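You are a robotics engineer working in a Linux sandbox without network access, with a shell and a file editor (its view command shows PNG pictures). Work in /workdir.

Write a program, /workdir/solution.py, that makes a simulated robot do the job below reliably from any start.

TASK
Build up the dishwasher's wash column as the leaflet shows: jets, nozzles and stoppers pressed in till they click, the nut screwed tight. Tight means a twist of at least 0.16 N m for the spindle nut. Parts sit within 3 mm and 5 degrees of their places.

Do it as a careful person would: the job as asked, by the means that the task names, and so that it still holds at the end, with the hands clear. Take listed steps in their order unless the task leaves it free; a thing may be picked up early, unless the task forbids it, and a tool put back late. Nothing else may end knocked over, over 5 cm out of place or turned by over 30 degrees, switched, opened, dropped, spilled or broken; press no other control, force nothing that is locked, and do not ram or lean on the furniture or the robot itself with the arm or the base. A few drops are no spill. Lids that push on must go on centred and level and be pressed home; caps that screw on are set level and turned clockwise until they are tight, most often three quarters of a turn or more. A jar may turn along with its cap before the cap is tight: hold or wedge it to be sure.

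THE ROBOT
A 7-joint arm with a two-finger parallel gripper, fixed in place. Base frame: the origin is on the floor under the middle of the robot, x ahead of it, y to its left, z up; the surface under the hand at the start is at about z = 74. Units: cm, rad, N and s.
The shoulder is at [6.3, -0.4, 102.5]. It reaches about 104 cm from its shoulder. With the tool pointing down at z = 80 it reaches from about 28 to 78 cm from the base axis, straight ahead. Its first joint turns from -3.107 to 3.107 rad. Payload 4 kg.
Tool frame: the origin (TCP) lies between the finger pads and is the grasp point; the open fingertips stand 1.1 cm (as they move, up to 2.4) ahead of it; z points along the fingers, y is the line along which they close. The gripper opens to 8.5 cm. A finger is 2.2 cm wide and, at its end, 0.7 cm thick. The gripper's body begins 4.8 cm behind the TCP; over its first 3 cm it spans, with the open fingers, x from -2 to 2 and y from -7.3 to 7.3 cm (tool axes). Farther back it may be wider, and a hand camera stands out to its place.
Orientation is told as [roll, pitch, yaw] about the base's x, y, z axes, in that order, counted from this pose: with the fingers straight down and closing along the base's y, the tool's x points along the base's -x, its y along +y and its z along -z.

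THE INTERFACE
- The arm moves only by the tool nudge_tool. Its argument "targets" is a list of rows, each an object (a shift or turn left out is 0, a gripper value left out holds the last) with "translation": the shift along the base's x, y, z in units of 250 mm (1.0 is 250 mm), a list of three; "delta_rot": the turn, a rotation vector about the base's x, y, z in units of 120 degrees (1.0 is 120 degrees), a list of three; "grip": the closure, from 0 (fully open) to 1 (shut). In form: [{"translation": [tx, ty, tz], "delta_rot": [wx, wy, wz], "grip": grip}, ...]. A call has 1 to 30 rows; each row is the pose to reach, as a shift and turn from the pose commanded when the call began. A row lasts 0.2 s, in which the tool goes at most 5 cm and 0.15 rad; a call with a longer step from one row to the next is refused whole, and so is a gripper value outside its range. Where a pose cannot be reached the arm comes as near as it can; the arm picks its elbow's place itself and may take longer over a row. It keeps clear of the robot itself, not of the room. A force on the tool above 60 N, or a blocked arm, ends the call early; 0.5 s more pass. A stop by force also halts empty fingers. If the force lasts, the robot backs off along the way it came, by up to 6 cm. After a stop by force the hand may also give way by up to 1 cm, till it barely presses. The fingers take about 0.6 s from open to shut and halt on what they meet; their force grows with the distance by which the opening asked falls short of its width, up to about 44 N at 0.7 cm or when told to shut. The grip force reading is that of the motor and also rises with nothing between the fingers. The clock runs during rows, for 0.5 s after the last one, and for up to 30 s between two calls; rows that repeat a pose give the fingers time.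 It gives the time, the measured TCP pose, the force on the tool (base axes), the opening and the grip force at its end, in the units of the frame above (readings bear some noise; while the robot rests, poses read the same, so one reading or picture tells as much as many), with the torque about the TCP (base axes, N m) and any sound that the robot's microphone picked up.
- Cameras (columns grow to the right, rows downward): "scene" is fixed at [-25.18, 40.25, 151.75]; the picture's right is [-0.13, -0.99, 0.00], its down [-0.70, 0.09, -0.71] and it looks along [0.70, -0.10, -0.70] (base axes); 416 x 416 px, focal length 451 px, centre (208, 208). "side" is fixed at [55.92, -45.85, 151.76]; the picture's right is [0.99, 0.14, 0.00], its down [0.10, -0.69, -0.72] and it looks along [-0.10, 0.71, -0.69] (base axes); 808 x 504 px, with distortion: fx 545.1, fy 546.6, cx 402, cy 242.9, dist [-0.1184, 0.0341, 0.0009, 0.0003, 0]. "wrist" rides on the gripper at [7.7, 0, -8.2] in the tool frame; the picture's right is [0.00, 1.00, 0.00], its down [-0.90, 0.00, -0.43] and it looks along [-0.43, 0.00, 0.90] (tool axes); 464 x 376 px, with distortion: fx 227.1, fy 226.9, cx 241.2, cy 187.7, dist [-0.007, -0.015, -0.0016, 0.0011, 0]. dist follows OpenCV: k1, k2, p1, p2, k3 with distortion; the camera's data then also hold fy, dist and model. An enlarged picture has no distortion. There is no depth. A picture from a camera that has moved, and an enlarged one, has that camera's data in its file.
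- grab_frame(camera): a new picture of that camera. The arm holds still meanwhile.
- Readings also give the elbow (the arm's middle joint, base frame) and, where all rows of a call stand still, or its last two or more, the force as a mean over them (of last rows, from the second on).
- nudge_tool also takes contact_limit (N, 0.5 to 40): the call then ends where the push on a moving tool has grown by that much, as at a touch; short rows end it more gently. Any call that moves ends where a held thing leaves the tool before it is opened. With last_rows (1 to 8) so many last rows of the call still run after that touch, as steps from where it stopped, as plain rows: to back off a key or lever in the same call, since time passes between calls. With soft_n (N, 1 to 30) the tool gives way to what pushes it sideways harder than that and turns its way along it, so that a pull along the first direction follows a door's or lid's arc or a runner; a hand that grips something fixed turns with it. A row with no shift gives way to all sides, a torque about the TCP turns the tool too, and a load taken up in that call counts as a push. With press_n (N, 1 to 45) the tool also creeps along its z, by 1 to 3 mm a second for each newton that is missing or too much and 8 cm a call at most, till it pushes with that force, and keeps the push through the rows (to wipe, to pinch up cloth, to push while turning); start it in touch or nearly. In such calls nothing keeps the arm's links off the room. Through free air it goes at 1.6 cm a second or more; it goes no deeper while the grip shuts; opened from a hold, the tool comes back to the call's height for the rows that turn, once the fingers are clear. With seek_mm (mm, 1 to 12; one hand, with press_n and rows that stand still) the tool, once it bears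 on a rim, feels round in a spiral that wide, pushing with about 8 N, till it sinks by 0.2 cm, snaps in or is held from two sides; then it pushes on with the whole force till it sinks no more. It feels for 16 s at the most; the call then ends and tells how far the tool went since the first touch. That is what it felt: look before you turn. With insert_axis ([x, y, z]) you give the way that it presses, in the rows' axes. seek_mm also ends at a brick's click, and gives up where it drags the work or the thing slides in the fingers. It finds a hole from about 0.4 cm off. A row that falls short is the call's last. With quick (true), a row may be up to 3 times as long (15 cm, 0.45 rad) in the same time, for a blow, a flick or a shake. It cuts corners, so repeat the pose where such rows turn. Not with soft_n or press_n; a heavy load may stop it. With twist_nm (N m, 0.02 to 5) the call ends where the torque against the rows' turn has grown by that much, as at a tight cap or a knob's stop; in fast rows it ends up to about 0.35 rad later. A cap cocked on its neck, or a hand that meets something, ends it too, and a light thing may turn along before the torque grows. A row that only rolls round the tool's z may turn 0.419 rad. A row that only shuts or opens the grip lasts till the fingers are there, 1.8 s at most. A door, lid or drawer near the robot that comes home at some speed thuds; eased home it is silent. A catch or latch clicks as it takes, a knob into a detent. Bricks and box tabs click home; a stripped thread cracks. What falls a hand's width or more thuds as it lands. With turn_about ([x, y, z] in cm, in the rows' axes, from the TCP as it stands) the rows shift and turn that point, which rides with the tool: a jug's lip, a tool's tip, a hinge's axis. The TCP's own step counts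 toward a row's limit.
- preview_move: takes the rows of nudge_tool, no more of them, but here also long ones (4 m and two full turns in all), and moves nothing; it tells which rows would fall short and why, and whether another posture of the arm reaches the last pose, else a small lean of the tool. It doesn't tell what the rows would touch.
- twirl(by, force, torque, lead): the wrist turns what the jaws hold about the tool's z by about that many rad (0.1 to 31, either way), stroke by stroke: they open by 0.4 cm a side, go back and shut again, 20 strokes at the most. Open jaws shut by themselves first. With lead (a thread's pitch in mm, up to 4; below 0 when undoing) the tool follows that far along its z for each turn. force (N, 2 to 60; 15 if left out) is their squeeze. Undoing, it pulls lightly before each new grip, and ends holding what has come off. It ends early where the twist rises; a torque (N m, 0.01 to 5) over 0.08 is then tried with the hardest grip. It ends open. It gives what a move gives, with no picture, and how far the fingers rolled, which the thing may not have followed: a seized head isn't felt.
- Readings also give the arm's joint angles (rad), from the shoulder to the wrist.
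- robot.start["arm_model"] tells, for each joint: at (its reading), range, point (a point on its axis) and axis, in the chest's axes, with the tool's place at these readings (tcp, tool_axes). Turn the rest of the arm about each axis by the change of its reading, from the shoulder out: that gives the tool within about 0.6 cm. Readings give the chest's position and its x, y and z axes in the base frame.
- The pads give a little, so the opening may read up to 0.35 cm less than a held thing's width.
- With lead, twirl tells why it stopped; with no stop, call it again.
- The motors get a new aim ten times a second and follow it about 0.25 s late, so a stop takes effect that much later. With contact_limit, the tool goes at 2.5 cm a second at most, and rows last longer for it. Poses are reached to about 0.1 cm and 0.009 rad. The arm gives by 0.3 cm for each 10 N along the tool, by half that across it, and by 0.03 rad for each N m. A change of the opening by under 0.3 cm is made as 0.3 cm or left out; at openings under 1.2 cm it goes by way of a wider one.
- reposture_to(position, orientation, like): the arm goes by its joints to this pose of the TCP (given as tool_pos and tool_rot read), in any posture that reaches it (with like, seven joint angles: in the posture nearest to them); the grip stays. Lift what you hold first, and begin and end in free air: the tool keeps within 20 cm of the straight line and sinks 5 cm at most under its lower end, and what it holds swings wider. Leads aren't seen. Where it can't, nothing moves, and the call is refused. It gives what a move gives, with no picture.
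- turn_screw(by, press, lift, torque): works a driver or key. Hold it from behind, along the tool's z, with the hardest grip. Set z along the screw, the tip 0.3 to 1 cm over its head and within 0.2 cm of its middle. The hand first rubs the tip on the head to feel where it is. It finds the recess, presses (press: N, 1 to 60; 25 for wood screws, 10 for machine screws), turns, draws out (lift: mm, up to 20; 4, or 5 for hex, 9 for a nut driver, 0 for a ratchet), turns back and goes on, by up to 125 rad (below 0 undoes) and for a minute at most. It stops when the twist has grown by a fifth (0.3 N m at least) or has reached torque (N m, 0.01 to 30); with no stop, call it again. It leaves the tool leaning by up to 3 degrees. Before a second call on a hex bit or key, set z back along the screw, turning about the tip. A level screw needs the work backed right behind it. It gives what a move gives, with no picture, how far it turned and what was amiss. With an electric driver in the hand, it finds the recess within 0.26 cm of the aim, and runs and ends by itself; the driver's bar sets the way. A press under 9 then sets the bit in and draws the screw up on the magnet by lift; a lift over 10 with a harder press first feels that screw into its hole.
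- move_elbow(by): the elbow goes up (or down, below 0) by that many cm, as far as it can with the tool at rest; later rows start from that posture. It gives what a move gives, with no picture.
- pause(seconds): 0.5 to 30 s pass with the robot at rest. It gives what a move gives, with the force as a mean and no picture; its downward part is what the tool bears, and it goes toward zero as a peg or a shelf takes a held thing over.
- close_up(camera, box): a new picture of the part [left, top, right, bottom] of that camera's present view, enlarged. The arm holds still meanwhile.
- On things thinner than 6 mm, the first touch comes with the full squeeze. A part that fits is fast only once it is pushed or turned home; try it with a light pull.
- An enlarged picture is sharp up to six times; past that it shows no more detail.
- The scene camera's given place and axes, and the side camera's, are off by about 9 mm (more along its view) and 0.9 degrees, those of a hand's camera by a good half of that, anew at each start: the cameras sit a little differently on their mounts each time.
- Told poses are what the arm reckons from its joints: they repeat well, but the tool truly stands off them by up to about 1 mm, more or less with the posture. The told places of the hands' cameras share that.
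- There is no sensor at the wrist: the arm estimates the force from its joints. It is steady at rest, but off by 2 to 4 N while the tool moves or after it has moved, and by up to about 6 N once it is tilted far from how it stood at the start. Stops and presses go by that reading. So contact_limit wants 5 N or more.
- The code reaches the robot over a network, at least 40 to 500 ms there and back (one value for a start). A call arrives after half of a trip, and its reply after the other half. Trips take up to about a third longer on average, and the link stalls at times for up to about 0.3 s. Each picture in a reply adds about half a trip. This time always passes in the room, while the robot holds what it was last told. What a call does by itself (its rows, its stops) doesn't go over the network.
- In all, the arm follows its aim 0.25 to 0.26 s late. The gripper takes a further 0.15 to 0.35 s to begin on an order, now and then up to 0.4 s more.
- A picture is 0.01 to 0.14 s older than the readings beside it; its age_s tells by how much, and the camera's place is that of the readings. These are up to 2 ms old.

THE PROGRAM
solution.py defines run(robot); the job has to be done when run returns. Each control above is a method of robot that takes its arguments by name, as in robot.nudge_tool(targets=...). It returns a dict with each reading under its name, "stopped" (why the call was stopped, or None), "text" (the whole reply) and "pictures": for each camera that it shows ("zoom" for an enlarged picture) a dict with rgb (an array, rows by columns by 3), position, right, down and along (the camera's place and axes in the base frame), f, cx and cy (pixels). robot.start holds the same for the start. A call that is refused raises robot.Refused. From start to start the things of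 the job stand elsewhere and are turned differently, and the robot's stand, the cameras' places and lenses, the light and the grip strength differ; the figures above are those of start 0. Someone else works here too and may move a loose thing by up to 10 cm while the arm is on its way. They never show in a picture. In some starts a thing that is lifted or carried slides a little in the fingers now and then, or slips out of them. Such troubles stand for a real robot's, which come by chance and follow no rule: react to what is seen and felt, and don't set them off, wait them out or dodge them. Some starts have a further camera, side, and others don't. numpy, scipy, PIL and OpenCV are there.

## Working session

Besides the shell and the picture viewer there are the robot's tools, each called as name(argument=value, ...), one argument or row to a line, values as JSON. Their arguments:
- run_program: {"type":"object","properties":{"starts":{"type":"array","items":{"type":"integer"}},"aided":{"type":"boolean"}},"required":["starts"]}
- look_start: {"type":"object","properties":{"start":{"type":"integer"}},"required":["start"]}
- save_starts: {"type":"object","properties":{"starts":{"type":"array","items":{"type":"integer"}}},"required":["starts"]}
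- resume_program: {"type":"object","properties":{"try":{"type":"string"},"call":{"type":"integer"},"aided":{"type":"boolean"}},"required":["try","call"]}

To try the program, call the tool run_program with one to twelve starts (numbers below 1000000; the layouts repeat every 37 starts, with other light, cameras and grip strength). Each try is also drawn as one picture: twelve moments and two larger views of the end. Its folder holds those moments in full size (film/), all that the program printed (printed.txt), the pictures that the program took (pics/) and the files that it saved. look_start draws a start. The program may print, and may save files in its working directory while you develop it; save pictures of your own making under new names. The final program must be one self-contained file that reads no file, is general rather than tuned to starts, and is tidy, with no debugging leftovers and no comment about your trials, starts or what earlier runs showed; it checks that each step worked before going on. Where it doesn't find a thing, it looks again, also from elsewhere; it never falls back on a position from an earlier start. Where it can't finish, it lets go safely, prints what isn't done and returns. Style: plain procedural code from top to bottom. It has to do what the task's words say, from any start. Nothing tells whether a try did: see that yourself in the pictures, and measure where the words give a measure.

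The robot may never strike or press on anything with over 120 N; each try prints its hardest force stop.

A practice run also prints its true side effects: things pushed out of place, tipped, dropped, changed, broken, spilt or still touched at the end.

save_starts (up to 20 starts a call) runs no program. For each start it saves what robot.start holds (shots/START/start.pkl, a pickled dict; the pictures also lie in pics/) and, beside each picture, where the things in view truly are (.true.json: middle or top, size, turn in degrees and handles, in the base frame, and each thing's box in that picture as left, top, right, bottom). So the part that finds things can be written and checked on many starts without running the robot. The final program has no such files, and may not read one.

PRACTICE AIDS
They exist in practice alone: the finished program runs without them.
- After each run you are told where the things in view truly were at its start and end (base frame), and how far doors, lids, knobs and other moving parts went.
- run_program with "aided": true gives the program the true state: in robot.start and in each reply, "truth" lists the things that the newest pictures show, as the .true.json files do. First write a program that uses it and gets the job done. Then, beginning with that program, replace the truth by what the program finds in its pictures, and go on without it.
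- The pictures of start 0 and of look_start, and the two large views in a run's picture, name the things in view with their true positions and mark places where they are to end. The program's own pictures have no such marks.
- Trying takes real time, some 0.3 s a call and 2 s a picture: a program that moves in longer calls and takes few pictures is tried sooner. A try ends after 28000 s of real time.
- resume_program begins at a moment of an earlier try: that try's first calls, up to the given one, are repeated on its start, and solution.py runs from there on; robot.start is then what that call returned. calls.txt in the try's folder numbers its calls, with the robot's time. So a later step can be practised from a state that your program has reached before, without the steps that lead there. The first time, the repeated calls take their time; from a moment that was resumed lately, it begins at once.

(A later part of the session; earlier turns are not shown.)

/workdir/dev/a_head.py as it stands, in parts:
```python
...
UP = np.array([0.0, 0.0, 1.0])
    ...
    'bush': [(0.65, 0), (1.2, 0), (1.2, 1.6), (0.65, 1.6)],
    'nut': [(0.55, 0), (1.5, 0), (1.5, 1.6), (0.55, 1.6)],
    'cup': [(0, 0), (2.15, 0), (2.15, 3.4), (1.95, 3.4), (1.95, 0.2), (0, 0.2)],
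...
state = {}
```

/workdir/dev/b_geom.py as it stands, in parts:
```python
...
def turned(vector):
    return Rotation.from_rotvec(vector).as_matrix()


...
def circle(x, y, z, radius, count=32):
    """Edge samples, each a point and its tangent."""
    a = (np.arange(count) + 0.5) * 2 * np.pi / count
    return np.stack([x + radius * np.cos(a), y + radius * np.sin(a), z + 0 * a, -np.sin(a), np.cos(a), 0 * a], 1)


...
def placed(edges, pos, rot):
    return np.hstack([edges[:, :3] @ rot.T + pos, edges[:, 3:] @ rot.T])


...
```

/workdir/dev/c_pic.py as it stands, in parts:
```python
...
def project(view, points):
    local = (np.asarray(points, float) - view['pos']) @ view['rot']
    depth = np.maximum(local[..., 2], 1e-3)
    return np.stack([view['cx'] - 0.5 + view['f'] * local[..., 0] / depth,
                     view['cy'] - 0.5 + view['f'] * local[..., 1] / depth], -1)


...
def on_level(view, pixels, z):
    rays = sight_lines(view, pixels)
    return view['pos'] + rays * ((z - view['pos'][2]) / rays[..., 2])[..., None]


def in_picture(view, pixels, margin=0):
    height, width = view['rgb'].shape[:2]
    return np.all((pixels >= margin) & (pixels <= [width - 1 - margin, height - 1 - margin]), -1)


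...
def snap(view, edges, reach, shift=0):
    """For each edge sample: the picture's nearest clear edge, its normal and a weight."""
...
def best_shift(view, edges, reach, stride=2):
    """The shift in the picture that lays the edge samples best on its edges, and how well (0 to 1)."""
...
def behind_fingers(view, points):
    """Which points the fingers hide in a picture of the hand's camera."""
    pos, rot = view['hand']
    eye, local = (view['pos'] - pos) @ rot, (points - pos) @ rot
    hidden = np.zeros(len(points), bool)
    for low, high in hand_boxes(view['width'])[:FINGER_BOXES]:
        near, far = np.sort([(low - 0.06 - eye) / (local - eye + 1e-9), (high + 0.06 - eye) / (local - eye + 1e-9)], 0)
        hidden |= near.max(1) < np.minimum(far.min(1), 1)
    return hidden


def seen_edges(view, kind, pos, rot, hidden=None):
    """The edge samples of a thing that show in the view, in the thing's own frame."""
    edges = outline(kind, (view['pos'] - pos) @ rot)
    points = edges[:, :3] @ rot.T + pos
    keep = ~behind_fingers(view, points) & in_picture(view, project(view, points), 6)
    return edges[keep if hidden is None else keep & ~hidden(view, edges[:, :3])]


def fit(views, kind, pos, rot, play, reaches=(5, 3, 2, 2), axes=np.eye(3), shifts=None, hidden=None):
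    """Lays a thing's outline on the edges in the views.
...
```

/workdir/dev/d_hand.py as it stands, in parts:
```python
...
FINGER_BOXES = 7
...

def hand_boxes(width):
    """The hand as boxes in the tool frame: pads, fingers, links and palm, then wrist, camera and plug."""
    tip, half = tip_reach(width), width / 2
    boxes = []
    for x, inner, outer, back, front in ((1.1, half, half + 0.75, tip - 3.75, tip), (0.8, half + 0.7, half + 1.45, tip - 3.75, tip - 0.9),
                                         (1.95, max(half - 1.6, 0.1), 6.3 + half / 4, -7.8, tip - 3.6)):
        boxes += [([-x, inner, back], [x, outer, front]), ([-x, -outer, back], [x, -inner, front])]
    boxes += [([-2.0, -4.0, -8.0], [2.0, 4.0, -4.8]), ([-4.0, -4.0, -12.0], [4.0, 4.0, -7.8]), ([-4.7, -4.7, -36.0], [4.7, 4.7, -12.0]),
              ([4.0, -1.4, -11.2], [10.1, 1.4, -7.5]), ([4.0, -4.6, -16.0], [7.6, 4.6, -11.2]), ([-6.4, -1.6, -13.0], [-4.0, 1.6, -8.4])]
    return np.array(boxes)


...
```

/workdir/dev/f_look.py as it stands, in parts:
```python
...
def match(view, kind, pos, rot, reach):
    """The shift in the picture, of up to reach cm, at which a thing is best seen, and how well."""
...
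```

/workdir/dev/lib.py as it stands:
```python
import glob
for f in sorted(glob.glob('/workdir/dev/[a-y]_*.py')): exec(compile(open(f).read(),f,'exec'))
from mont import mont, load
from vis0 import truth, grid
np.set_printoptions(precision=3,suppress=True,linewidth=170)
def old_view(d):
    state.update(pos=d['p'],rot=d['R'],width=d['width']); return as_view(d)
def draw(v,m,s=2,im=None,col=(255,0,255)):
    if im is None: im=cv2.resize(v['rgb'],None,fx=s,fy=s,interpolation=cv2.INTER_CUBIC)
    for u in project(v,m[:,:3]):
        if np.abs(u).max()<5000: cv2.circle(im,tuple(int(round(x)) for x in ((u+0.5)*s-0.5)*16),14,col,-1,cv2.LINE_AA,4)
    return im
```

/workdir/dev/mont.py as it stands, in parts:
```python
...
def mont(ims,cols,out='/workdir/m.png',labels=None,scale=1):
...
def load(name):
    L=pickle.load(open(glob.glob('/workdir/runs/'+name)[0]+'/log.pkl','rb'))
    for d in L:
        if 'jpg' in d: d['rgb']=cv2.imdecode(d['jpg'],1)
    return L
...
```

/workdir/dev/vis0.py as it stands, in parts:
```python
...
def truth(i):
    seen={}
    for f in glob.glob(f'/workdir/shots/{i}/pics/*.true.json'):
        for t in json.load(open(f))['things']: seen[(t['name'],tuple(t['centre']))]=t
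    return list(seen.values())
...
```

View /workdir/m.png

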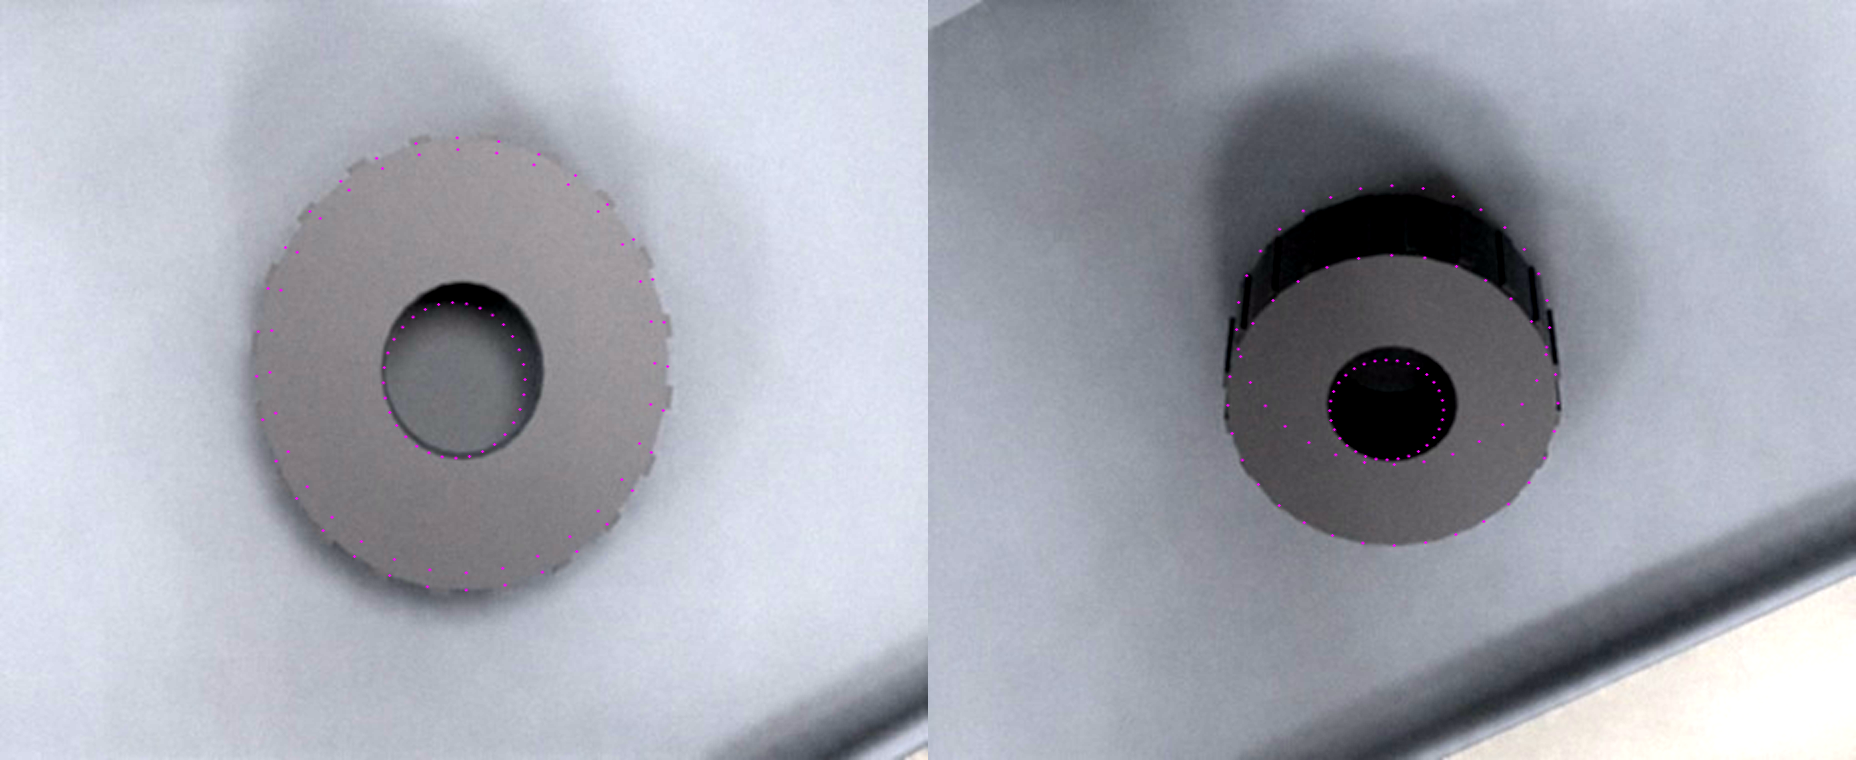

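```bash
cd /workdir/dev; sed -i "s/'nut': \[(0.55, 0), (1.5, 0), (1.5, 1.6), (0.55, 1.6)\]/'nut': [(0.62, 0), (1.6, 0), (1.6, 1.5), (0.62, 1.5)]/" a_head.py; cat > t6.py <<'EOF'
from lib import *
state['camera error']=np.load('/workdir/dev/err0.npy')[:6]
ims=[]
for run,tag,kind,z in (('005','ring held','ring',2.45),('005','ring over','ring',2.45),('005','cup held','cup',4.18),('005','bung held','bung',2.08),('008','bush over','bush',2.76),('008','ring over','ring',2.49),('008','nut over','nut',2.55),('007','held','stopper',2.6),('007','held','jet',2.6),('005','arm held','wash arm',1.16),('008','rinse over','rinse arm',1.37)):
    ds=[d for d in load(run+'_start0') if d['tag']==tag]; d=ds[1 if kind=='jet' else 0]
    v=old_view(d); P,R=v['hand']
    pos=P+R@[0,0,z]; rot=R@np.diag([-1.,1,-1])
    sh,sc=match(v,kind,pos,rot,0.4)
    pos,rot,share=fit([v],kind,pos,rot,[.3,.3,.3,.03,.1,.01],axes=R,shifts=[sh],reaches=(6,4,3,2,2))
    print(kind,((pos-P)@R-[0,0,z]).round(2),(rot[:,2]@R).round(3),round(share,2),round(sc,2),sh)
    ims.append(draw(v,placed(seen_edges(v,kind,pos,rot),pos,rot),1))
for run,tag,kind,c in (('005','cup in','cup',[43.0,23.1,74.8]),('007','in','stopper',[60.1,34.9,81.4]),('005','arm in','wash arm',[47.75,27.4,81.4]),('008','done','nut',[47.8,27.45,87.2])):
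    v=old_view([d for d in load(run+'_start0') if d['tag']==tag][0]); pos=np.array(c); rot=turned(np.radians(31.3)*UP)
    sh,sc=match(v,kind,pos,rot,0.4)
    pos,rot,share=fit([v],kind,pos,rot,[.3,.3,.3,.01,.01,.03],shifts=[sh],reaches=(6,4,3,2,2))
    print(kind,(pos-c).round(2),round(share,2),round(sc,2),sh)
    ims.append(draw(v,placed(seen_edges(v,kind,pos,rot),pos,rot),1))
mont(ims,4)
EOF
python3 t6.py
```

```text
ring [ 0.07 -0.02 -0.14] [ 0.003 -0.004 -1.   ] 0.93 0.74 [0 0]
ring [ 0.16 -0.02 -0.18] [ 0.005  0.001 -1.   ] 0.91 0.62 [ 0 -4]
cup [-0.32  0.01 -0.01] [ 0.031 -0.003 -1.   ] 0.68 0.6 [-2 10]
bung [-0.28  0.07  0.24] [ 0.024  0.007 -1.   ] 0.61 0.73 [4 8]
bush [-0.02  0.01 -0.13] [ 0.008  0.001 -1.   ] 0.92 0.83 [0 6]
ring [-0.07 -0.01 -0.22] [ 0.009  0.    -1.   ] 0.95 0.87 [-2 10]
nut [-0.05 -0.01 -0.15] [ 0.034  0.007 -0.999] 0.84 0.84 [0 6]
stopper [-0.15 -0.05  0.19] [ 0.033  0.006 -0.999] 0.8 0.88 [-4  0]
jet [-0.06 -0.04 -0.05] [-0.007  0.011 -1.   ] 0.85 0.69 [-4  8]
wash arm [-0.04 -0.04 -0.01] [ 0.006  0.003 -1.   ] 0.73 0.71 [-2  2]
rinse arm [ 0.04  0.01 -0.05] [-0.003  0.002 -1.   ] 0.96 0.94 [2 0]
cup [0.07 0.14 0.14] 0.69 0.73 [-4 -4]
stopper [-0.    0.17 -0.03] 0.8 0.92 [-8 12]
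wash arm [0.02 0.12 0.02] 0.83 0.77 [-2  0]
nut [0.02 0.06 0.13] 0.67 0.81 [-2  6]
```

View /workdir/m.png

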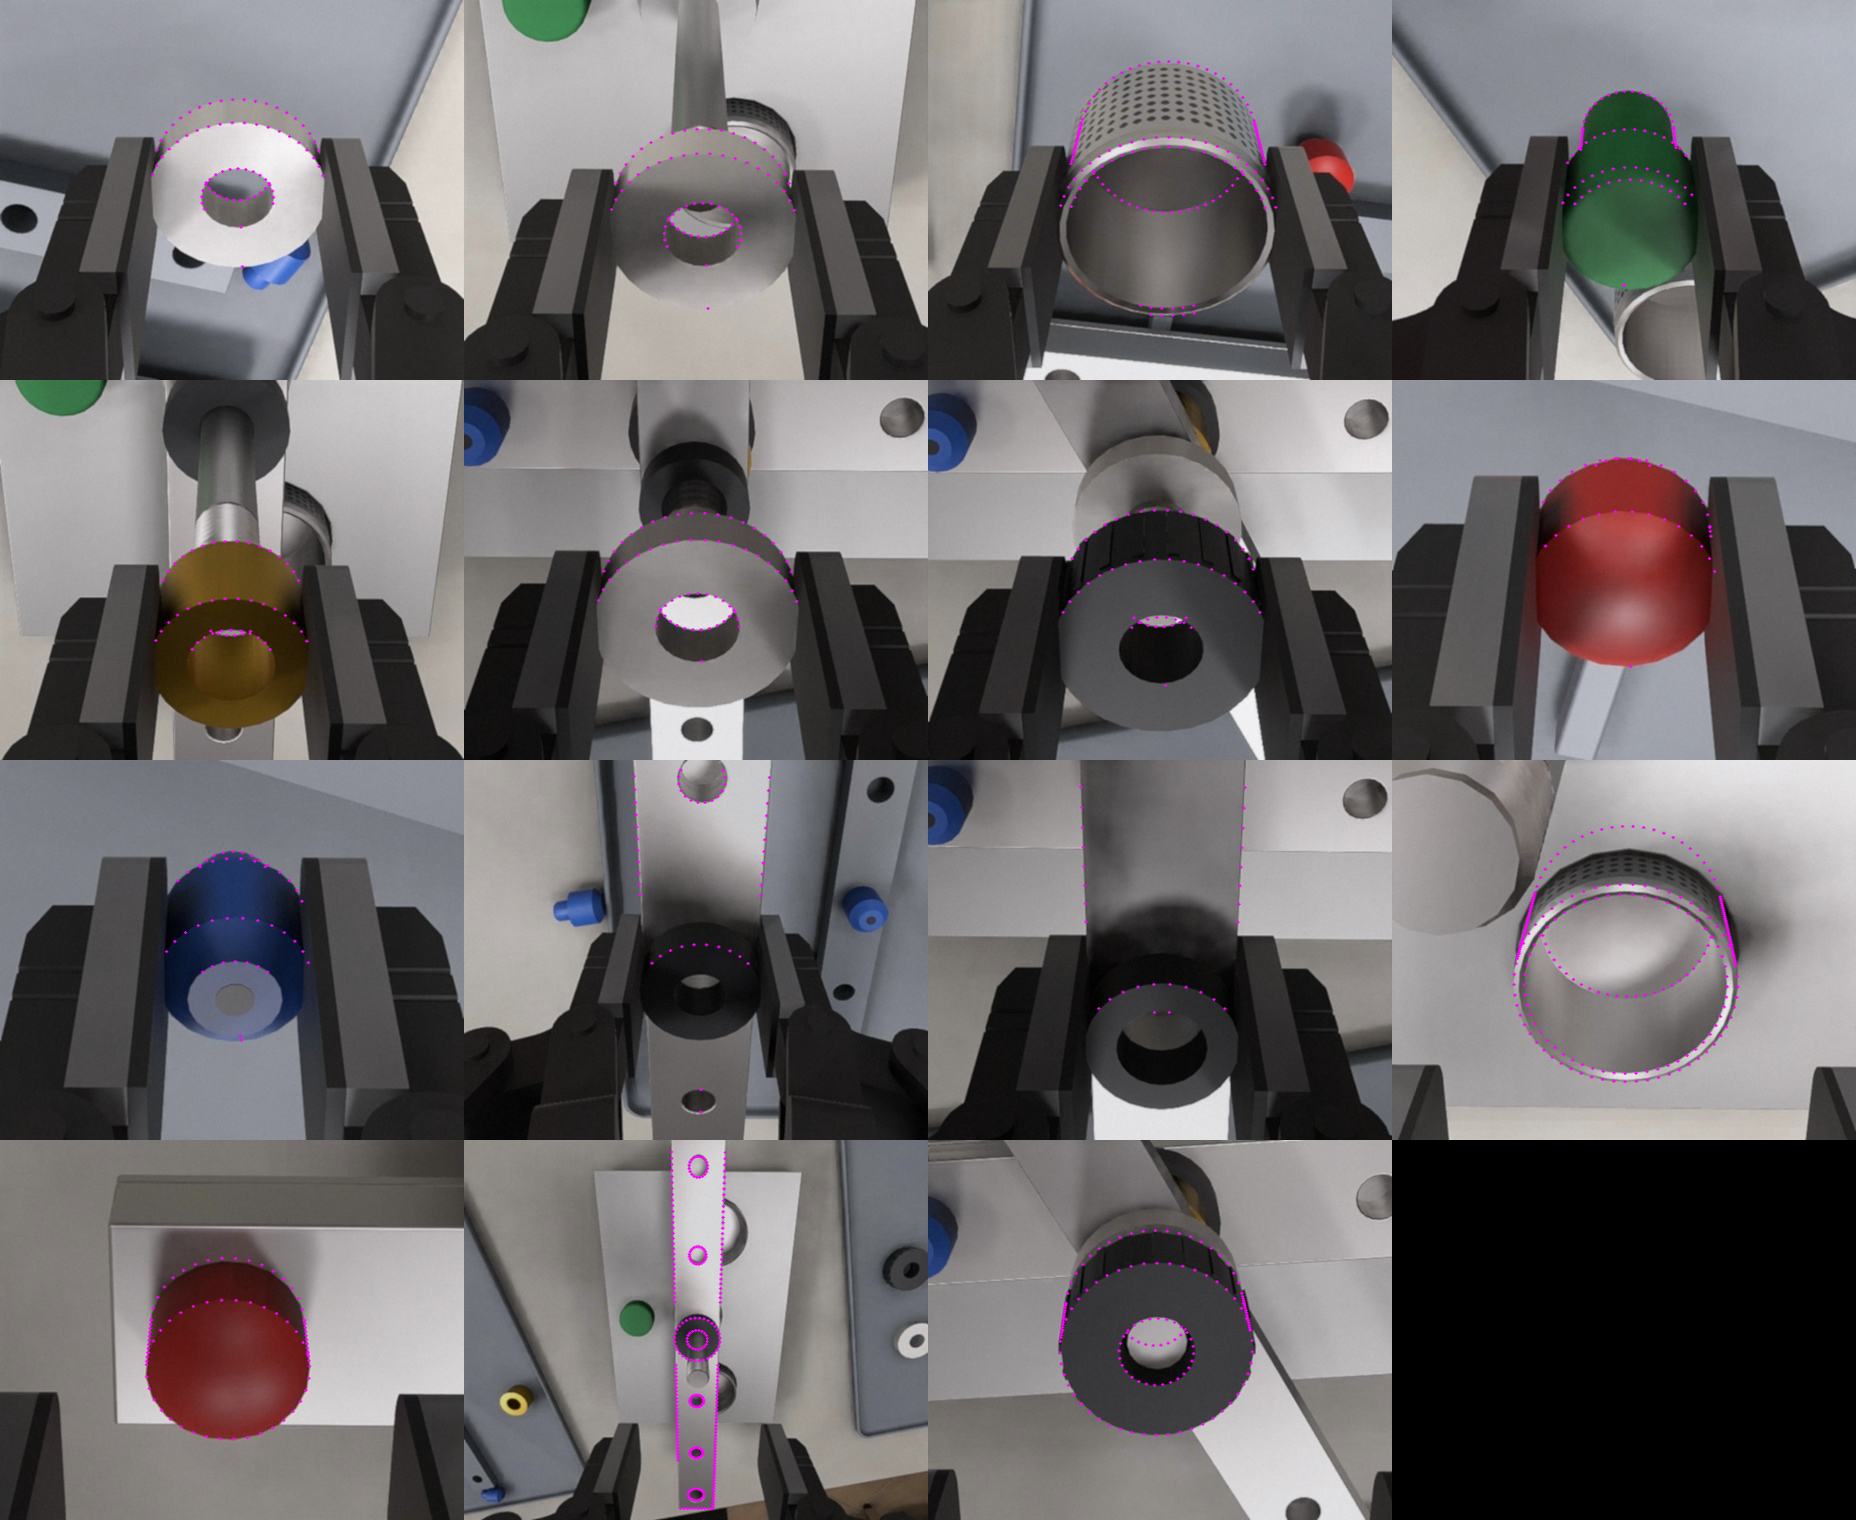

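```bash
cd /workdir/dev; python3 - <<'EOF'
s=open('c_pic.py').read()
s=s.replace("""    for low, high in hand_boxes(view['width'])[:FINGER_BOXES]:
        near, far = np.sort([(low - 0.06 - eye) / (local - eye + 1e-9), (high + 0.06 - eye) / (local - eye + 1e-9)], 0)
""","""    for low, high in hand_boxes(view['width'], 0.3)[:FINGER_BOXES]:
        near, far = np.sort([(low - 0.04 - eye) / (local - eye + 1e-9), (high + 0.04 - eye) / (local - eye + 1e-9)], 0)
""")
open('c_pic.py','w').write(s)
s=open('d_hand.py').read()
s=s.replace("def hand_boxes(width):","def hand_boxes(width, link_gap=-1.6):").replace("max(half - 1.6, 0.1)","max(half + link_gap, 0.1)")
open('d_hand.py','w').write(s)
EOF
python3 t6.py; cat > t7.py <<'EOF'
from lib import *
state['camera error']=np.load('/workdir/dev/err0.npy')[:6]
L=load('007_start0')
for i in (1,5,9,3,7,11):
    v=old_view(L[i]); c=np.array([47.8,27.5,81.4]); pos=c; rot=turned(np.radians(31.3)*UP)
    sh,sc=match(v,'wash arm',pos,rot,0.4)
    pos,rot,share=fit([v],'wash arm',pos,rot,[1,1,1,.001,.001,.03],shifts=[sh],reaches=(6,4,3,2,2))
    print(i,(pos-c).round(2),round(share,2),v['pos'][2]-81.4)
def circ(views,guess,tag,sel=None):
    x=np.array(guess,float)  # x,y,z,r
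    for k,reach in enumerate((6,3,2)):
        marks=[snap(v,circle(*x,64),reach,best_shift(v,circle(*x,64),20)[0] if k==0 else 0) for v in views]
        def f(x): return np.concatenate([((project(v,circle(*x,64)[:,:3])-m[0])*m[1]).sum(1)*m[2] for v,m in zip(views,marks)])
        r=least_squares(f,x,loss='soft_l1' if k==0 else 'cauchy',f_scale=0.7); x=r.x
    print(tag,x.round(3),'res %.2f'%np.median(np.abs(r.fun)))
    return x
for s in (0,3,4,6,12,19):
    e=np.load(f'/workdir/dev/err{s}.npy'); state['camera error']=e[:6]; L=load(f'004_start{s}')
    cal=[old_view(d) for d in L if d['tag']=='cal']; sp=[old_view(d) for d in L if d['tag']=='spindle']
    circ(sp,[*e[6:8],88.35,.5],f'{s} spindle'); 
    w=e[6:9]+turned(e[9]*UP)@[6.2,1.2,0]; circ(cal,[*w,2.275],'   well')
    sv=[old_view(d) for d in L if d['tag'] in ('inner','outer','tip','cal')]
    for t in truth(s):
        if t['name']=='slip ring':
            c=np.array(t['centre'])+[0,0,.4]; vs=[v for v in sv if in_picture(v,project(v,c),30) and not behind_fingers(v,c[None])[0]]
            if len(vs)>1: circ(vs,[*c,1.6],f'   ring {c} {len(vs)}')
EOF
python3 t7.py
```

```text
ring [ 0.07 -0.02 -0.14] [ 0.004 -0.003 -1.   ] 0.91 0.77 [-2  2]
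ring [ 0.15 -0.02 -0.17] [ 0.007 -0.001 -1.   ] 0.84 0.56 [ 0 -2]
cup [-0.35 -0.    0.  ] [ 0.037 -0.003 -0.999] 0.62 0.62 [-2 10]
bung [-0.13  0.08 -0.01] [ 0.02 -0.   -1.  ] 0.5 0.73 [4 8]
bush [-0.01  0.01 -0.15] [ 0.009  0.003 -1.   ] 0.89 0.78 [0 6]
ring [-0.07 -0.01 -0.22] [ 0.008  0.    -1.   ] 0.94 0.84 [ 0 12]
nut [-0.11 -0.02 -0.01] [ 0.02   0.008 -1.   ] 0.83 0.82 [0 6]
stopper [-0.17 -0.05  0.23] [ 0.03 -0.   -1.  ] 0.71 0.88 [-4  0]
jet [-0.04 -0.04 -0.08] [-0.005  0.01  -1.   ] 0.79 0.69 [-4  8]
wash arm [ 0.02 -0.02 -0.11] [-0.006  0.002 -1.   ] 0.79 0.74 [-2  2]
rinse arm [ 0.03  0.01 -0.03] [-0.009  0.005 -1.   ] 0.86 0.89 [2 0]
cup [0.07 0.14 0.14] 0.69 0.73 [-4 -4]
stopper [-0.    0.17 -0.03] 0.8 0.92 [-8 12]
wash arm [0.02 0.12 0.01] 0.84 0.77 [-2  0]
nut [0.02 0.06 0.13] 0.67 0.81 [-2  6]
1 [-0.1   0.13 -0.15] 0.68 14.701746348293824
5 [-0.14  0.03 -0.09] 0.72 14.682639925307427
9 [-0.15 -0.   -0.07] 0.61 14.59850083464029
3 [-0.14  0.08 -0.13] 0.6 14.269958443261487
7 [ 0.14  0.27 -0.16] 0.64 14.973811421491533
11 [-0.03  0.14 -0.11] 0.64 15.098108315830657
0 spindle [47.821 27.55  88.309  0.518] res 0.84
   well [43.124 23.316 76.898  2.289] res 0.19
   ring [25.4 33.2 75.2] 5 [25.409 33.464 75.264  1.609] res 0.17
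   ring [55.4  9.6 75.2] 3 [55.466  9.803 75.32   1.606] res 0.31
3 spindle [52.468 29.236 88.491  0.493] res 0.31
   well [57.851 25.958 76.962  2.281] res 0.26
   ring [33.2 30.2 75.2] 5 [33.17  30.115 75.424  1.601] res 0.23
   ring [64.5  8.2 75.2] 2 [64.455  8.203 75.336  1.61 ] res 0.14
4 spindle [42.146 37.424 88.427  0.523] res 0.75
   well [46.09  32.48  76.863  2.289] res 0.25
   ring [20.1 41.4 75.2] 3 [20.04  41.345 75.33   1.606] res 0.09
   ring [54.1 18.6 75.2] 2 [54.017 18.551 75.418  1.611] res 0.12
6 spindle [50.87  36.858 88.532  0.512] res 1.12
   well [55.909 33.028 77.031  2.285] res 0.28
   ring [34.4 53.  75.2] 2 [34.506 52.83  75.402  1.605] res 0.08
   ring [70.3  0.3 74.8] 2 [70.336  0.254 75.129  1.598] res 0.08
12 spindle [58.627 30.444 88.376  0.515] res 0.70
   well [64.016 27.162 76.922  2.291] res 0.23
   ring [36.7 35.9 75.2] 4 [36.577 35.826 75.334  1.606] res 0.15
   ring [62.3  7.2 75.2] 2 [62.188  7.172 75.402  1.595] res 0.05
19 spindle [ 49.467 -22.938  88.261   0.501] res 0.35
   well [ 50.677 -29.148  77.028   2.284] res 0.22
   ring [36.5 -4.5 75.2] 5 [36.433 -4.444 75.434  1.613] res 0.21
   ring [ 33.5 -41.2  75.2] 2 [ 33.447 -41.082  75.422   1.613] res 0.07
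```

```bash
cd /workdir/dev; cat > t8.py <<'EOF'
from lib import *
def circ(views,guess,tag,sh=12):
    x=np.array(guess,float)  # x,y,z,r
    for k,reach in enumerate((4,3,2)):
        marks=[snap(v,circle(*x,64),reach,best_shift(v,circle(*x,64),sh,1)[0] if k==0 else 0) for v in views]
        def f(x): return np.concatenate([((project(v,circle(*x,64)[:,:3])-m[0])*m[1]).sum(1)*m[2] for v,m in zip(views,marks)])
        r=least_squares(f,x,loss='soft_l1' if k==0 else 'cauchy',f_scale=0.7); x=r.x
    print(tag,x.round(3),'res %.2f'%np.median(np.abs(r.fun)))
    return x
state['camera error']=np.load('/workdir/dev/err0.npy')[:6]
T=[old_view(d) for d in load('008_start0') if d['tag']=='tray']
for a,b,px,r in ((0,1,(378,263),.52),(0,1,(268,263),.52),(3,4,(376,755-494),.38),(3,4,(265,755-494),.38)):
    c=on_level(T[a],np.array(px)/1.3,75.4); circ([T[a],T[b]],[*c,r],'rack hole')
c=on_level(T[3],np.array((267,868-494))/1.3,75.2); circ(T[3:5],[*c,1.6],'ring')
c=on_level(T[3],np.array((132,888-494))/1.3,75.9); circ(T[3:6],[*c,1.6],'nut')
for s in (0,3,4,6,12,19):
    e=np.load(f'/workdir/dev/err{s}.npy'); state['camera error']=e[:6]; L=load(f'004_start{s}')
    sv=[old_view(d) for d in L if d['tag'] in ('inner','outer')]
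    for w in ([6.2,1.2,0],[-6.2,1.2,0]):
        c=e[6:9]+turned(e[9]*UP)@w; vs=[v for v in sv if in_picture(v,project(v,c),30) and not behind_fingers(v,c[None])[0]]
        if len(vs)>1: circ(vs,[*c,2.275],f'{s} well from survey {len(vs)}',6)
EOF
python3 t8.py
```

```text
rack hole [20.468 37.608 75.448  0.504] res 0.14
rack hole [24.013 41.146 75.468  0.503] res 0.16
rack hole [55.903  2.27  75.468  0.355] res 0.06
rack hole [59.451  5.807 75.489  0.355] res 0.10
ring [55.495  9.771 75.327  1.608] res 0.11
nut [59.462 15.003 75.943  1.613] res 0.23
0 well from survey 2 [43.111 23.373 76.896  2.288] res 0.16
0 well from survey 2 [53.728 29.808 76.899  2.29 ] res 0.18
3 well from survey 2 [57.822 25.938 76.992  2.285] res 0.14
3 well from survey 2 [48.673 34.267 77.011  2.283] res 0.13
4 well from survey 2 [46.053 32.456 77.01   2.292] res 0.14
4 well from survey 2 [40.314 43.444 76.996  2.285] res 0.11
6 well from survey 2 [55.922 33.019 76.979  2.296] res 0.14
6 well from survey 2 [47.621 42.207 77.037  2.291] res 0.20
12 well from survey 2 [63.985 27.162 76.863  2.296] res 0.11
12 well from survey 2 [54.8   35.555 77.073  2.283] res 0.10
19 well from survey 2 [ 50.661 -29.079  77.059   2.282] res 0.14
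19 well from survey 2 [ 50.654 -16.707  77.127   2.276] res 0.14
```

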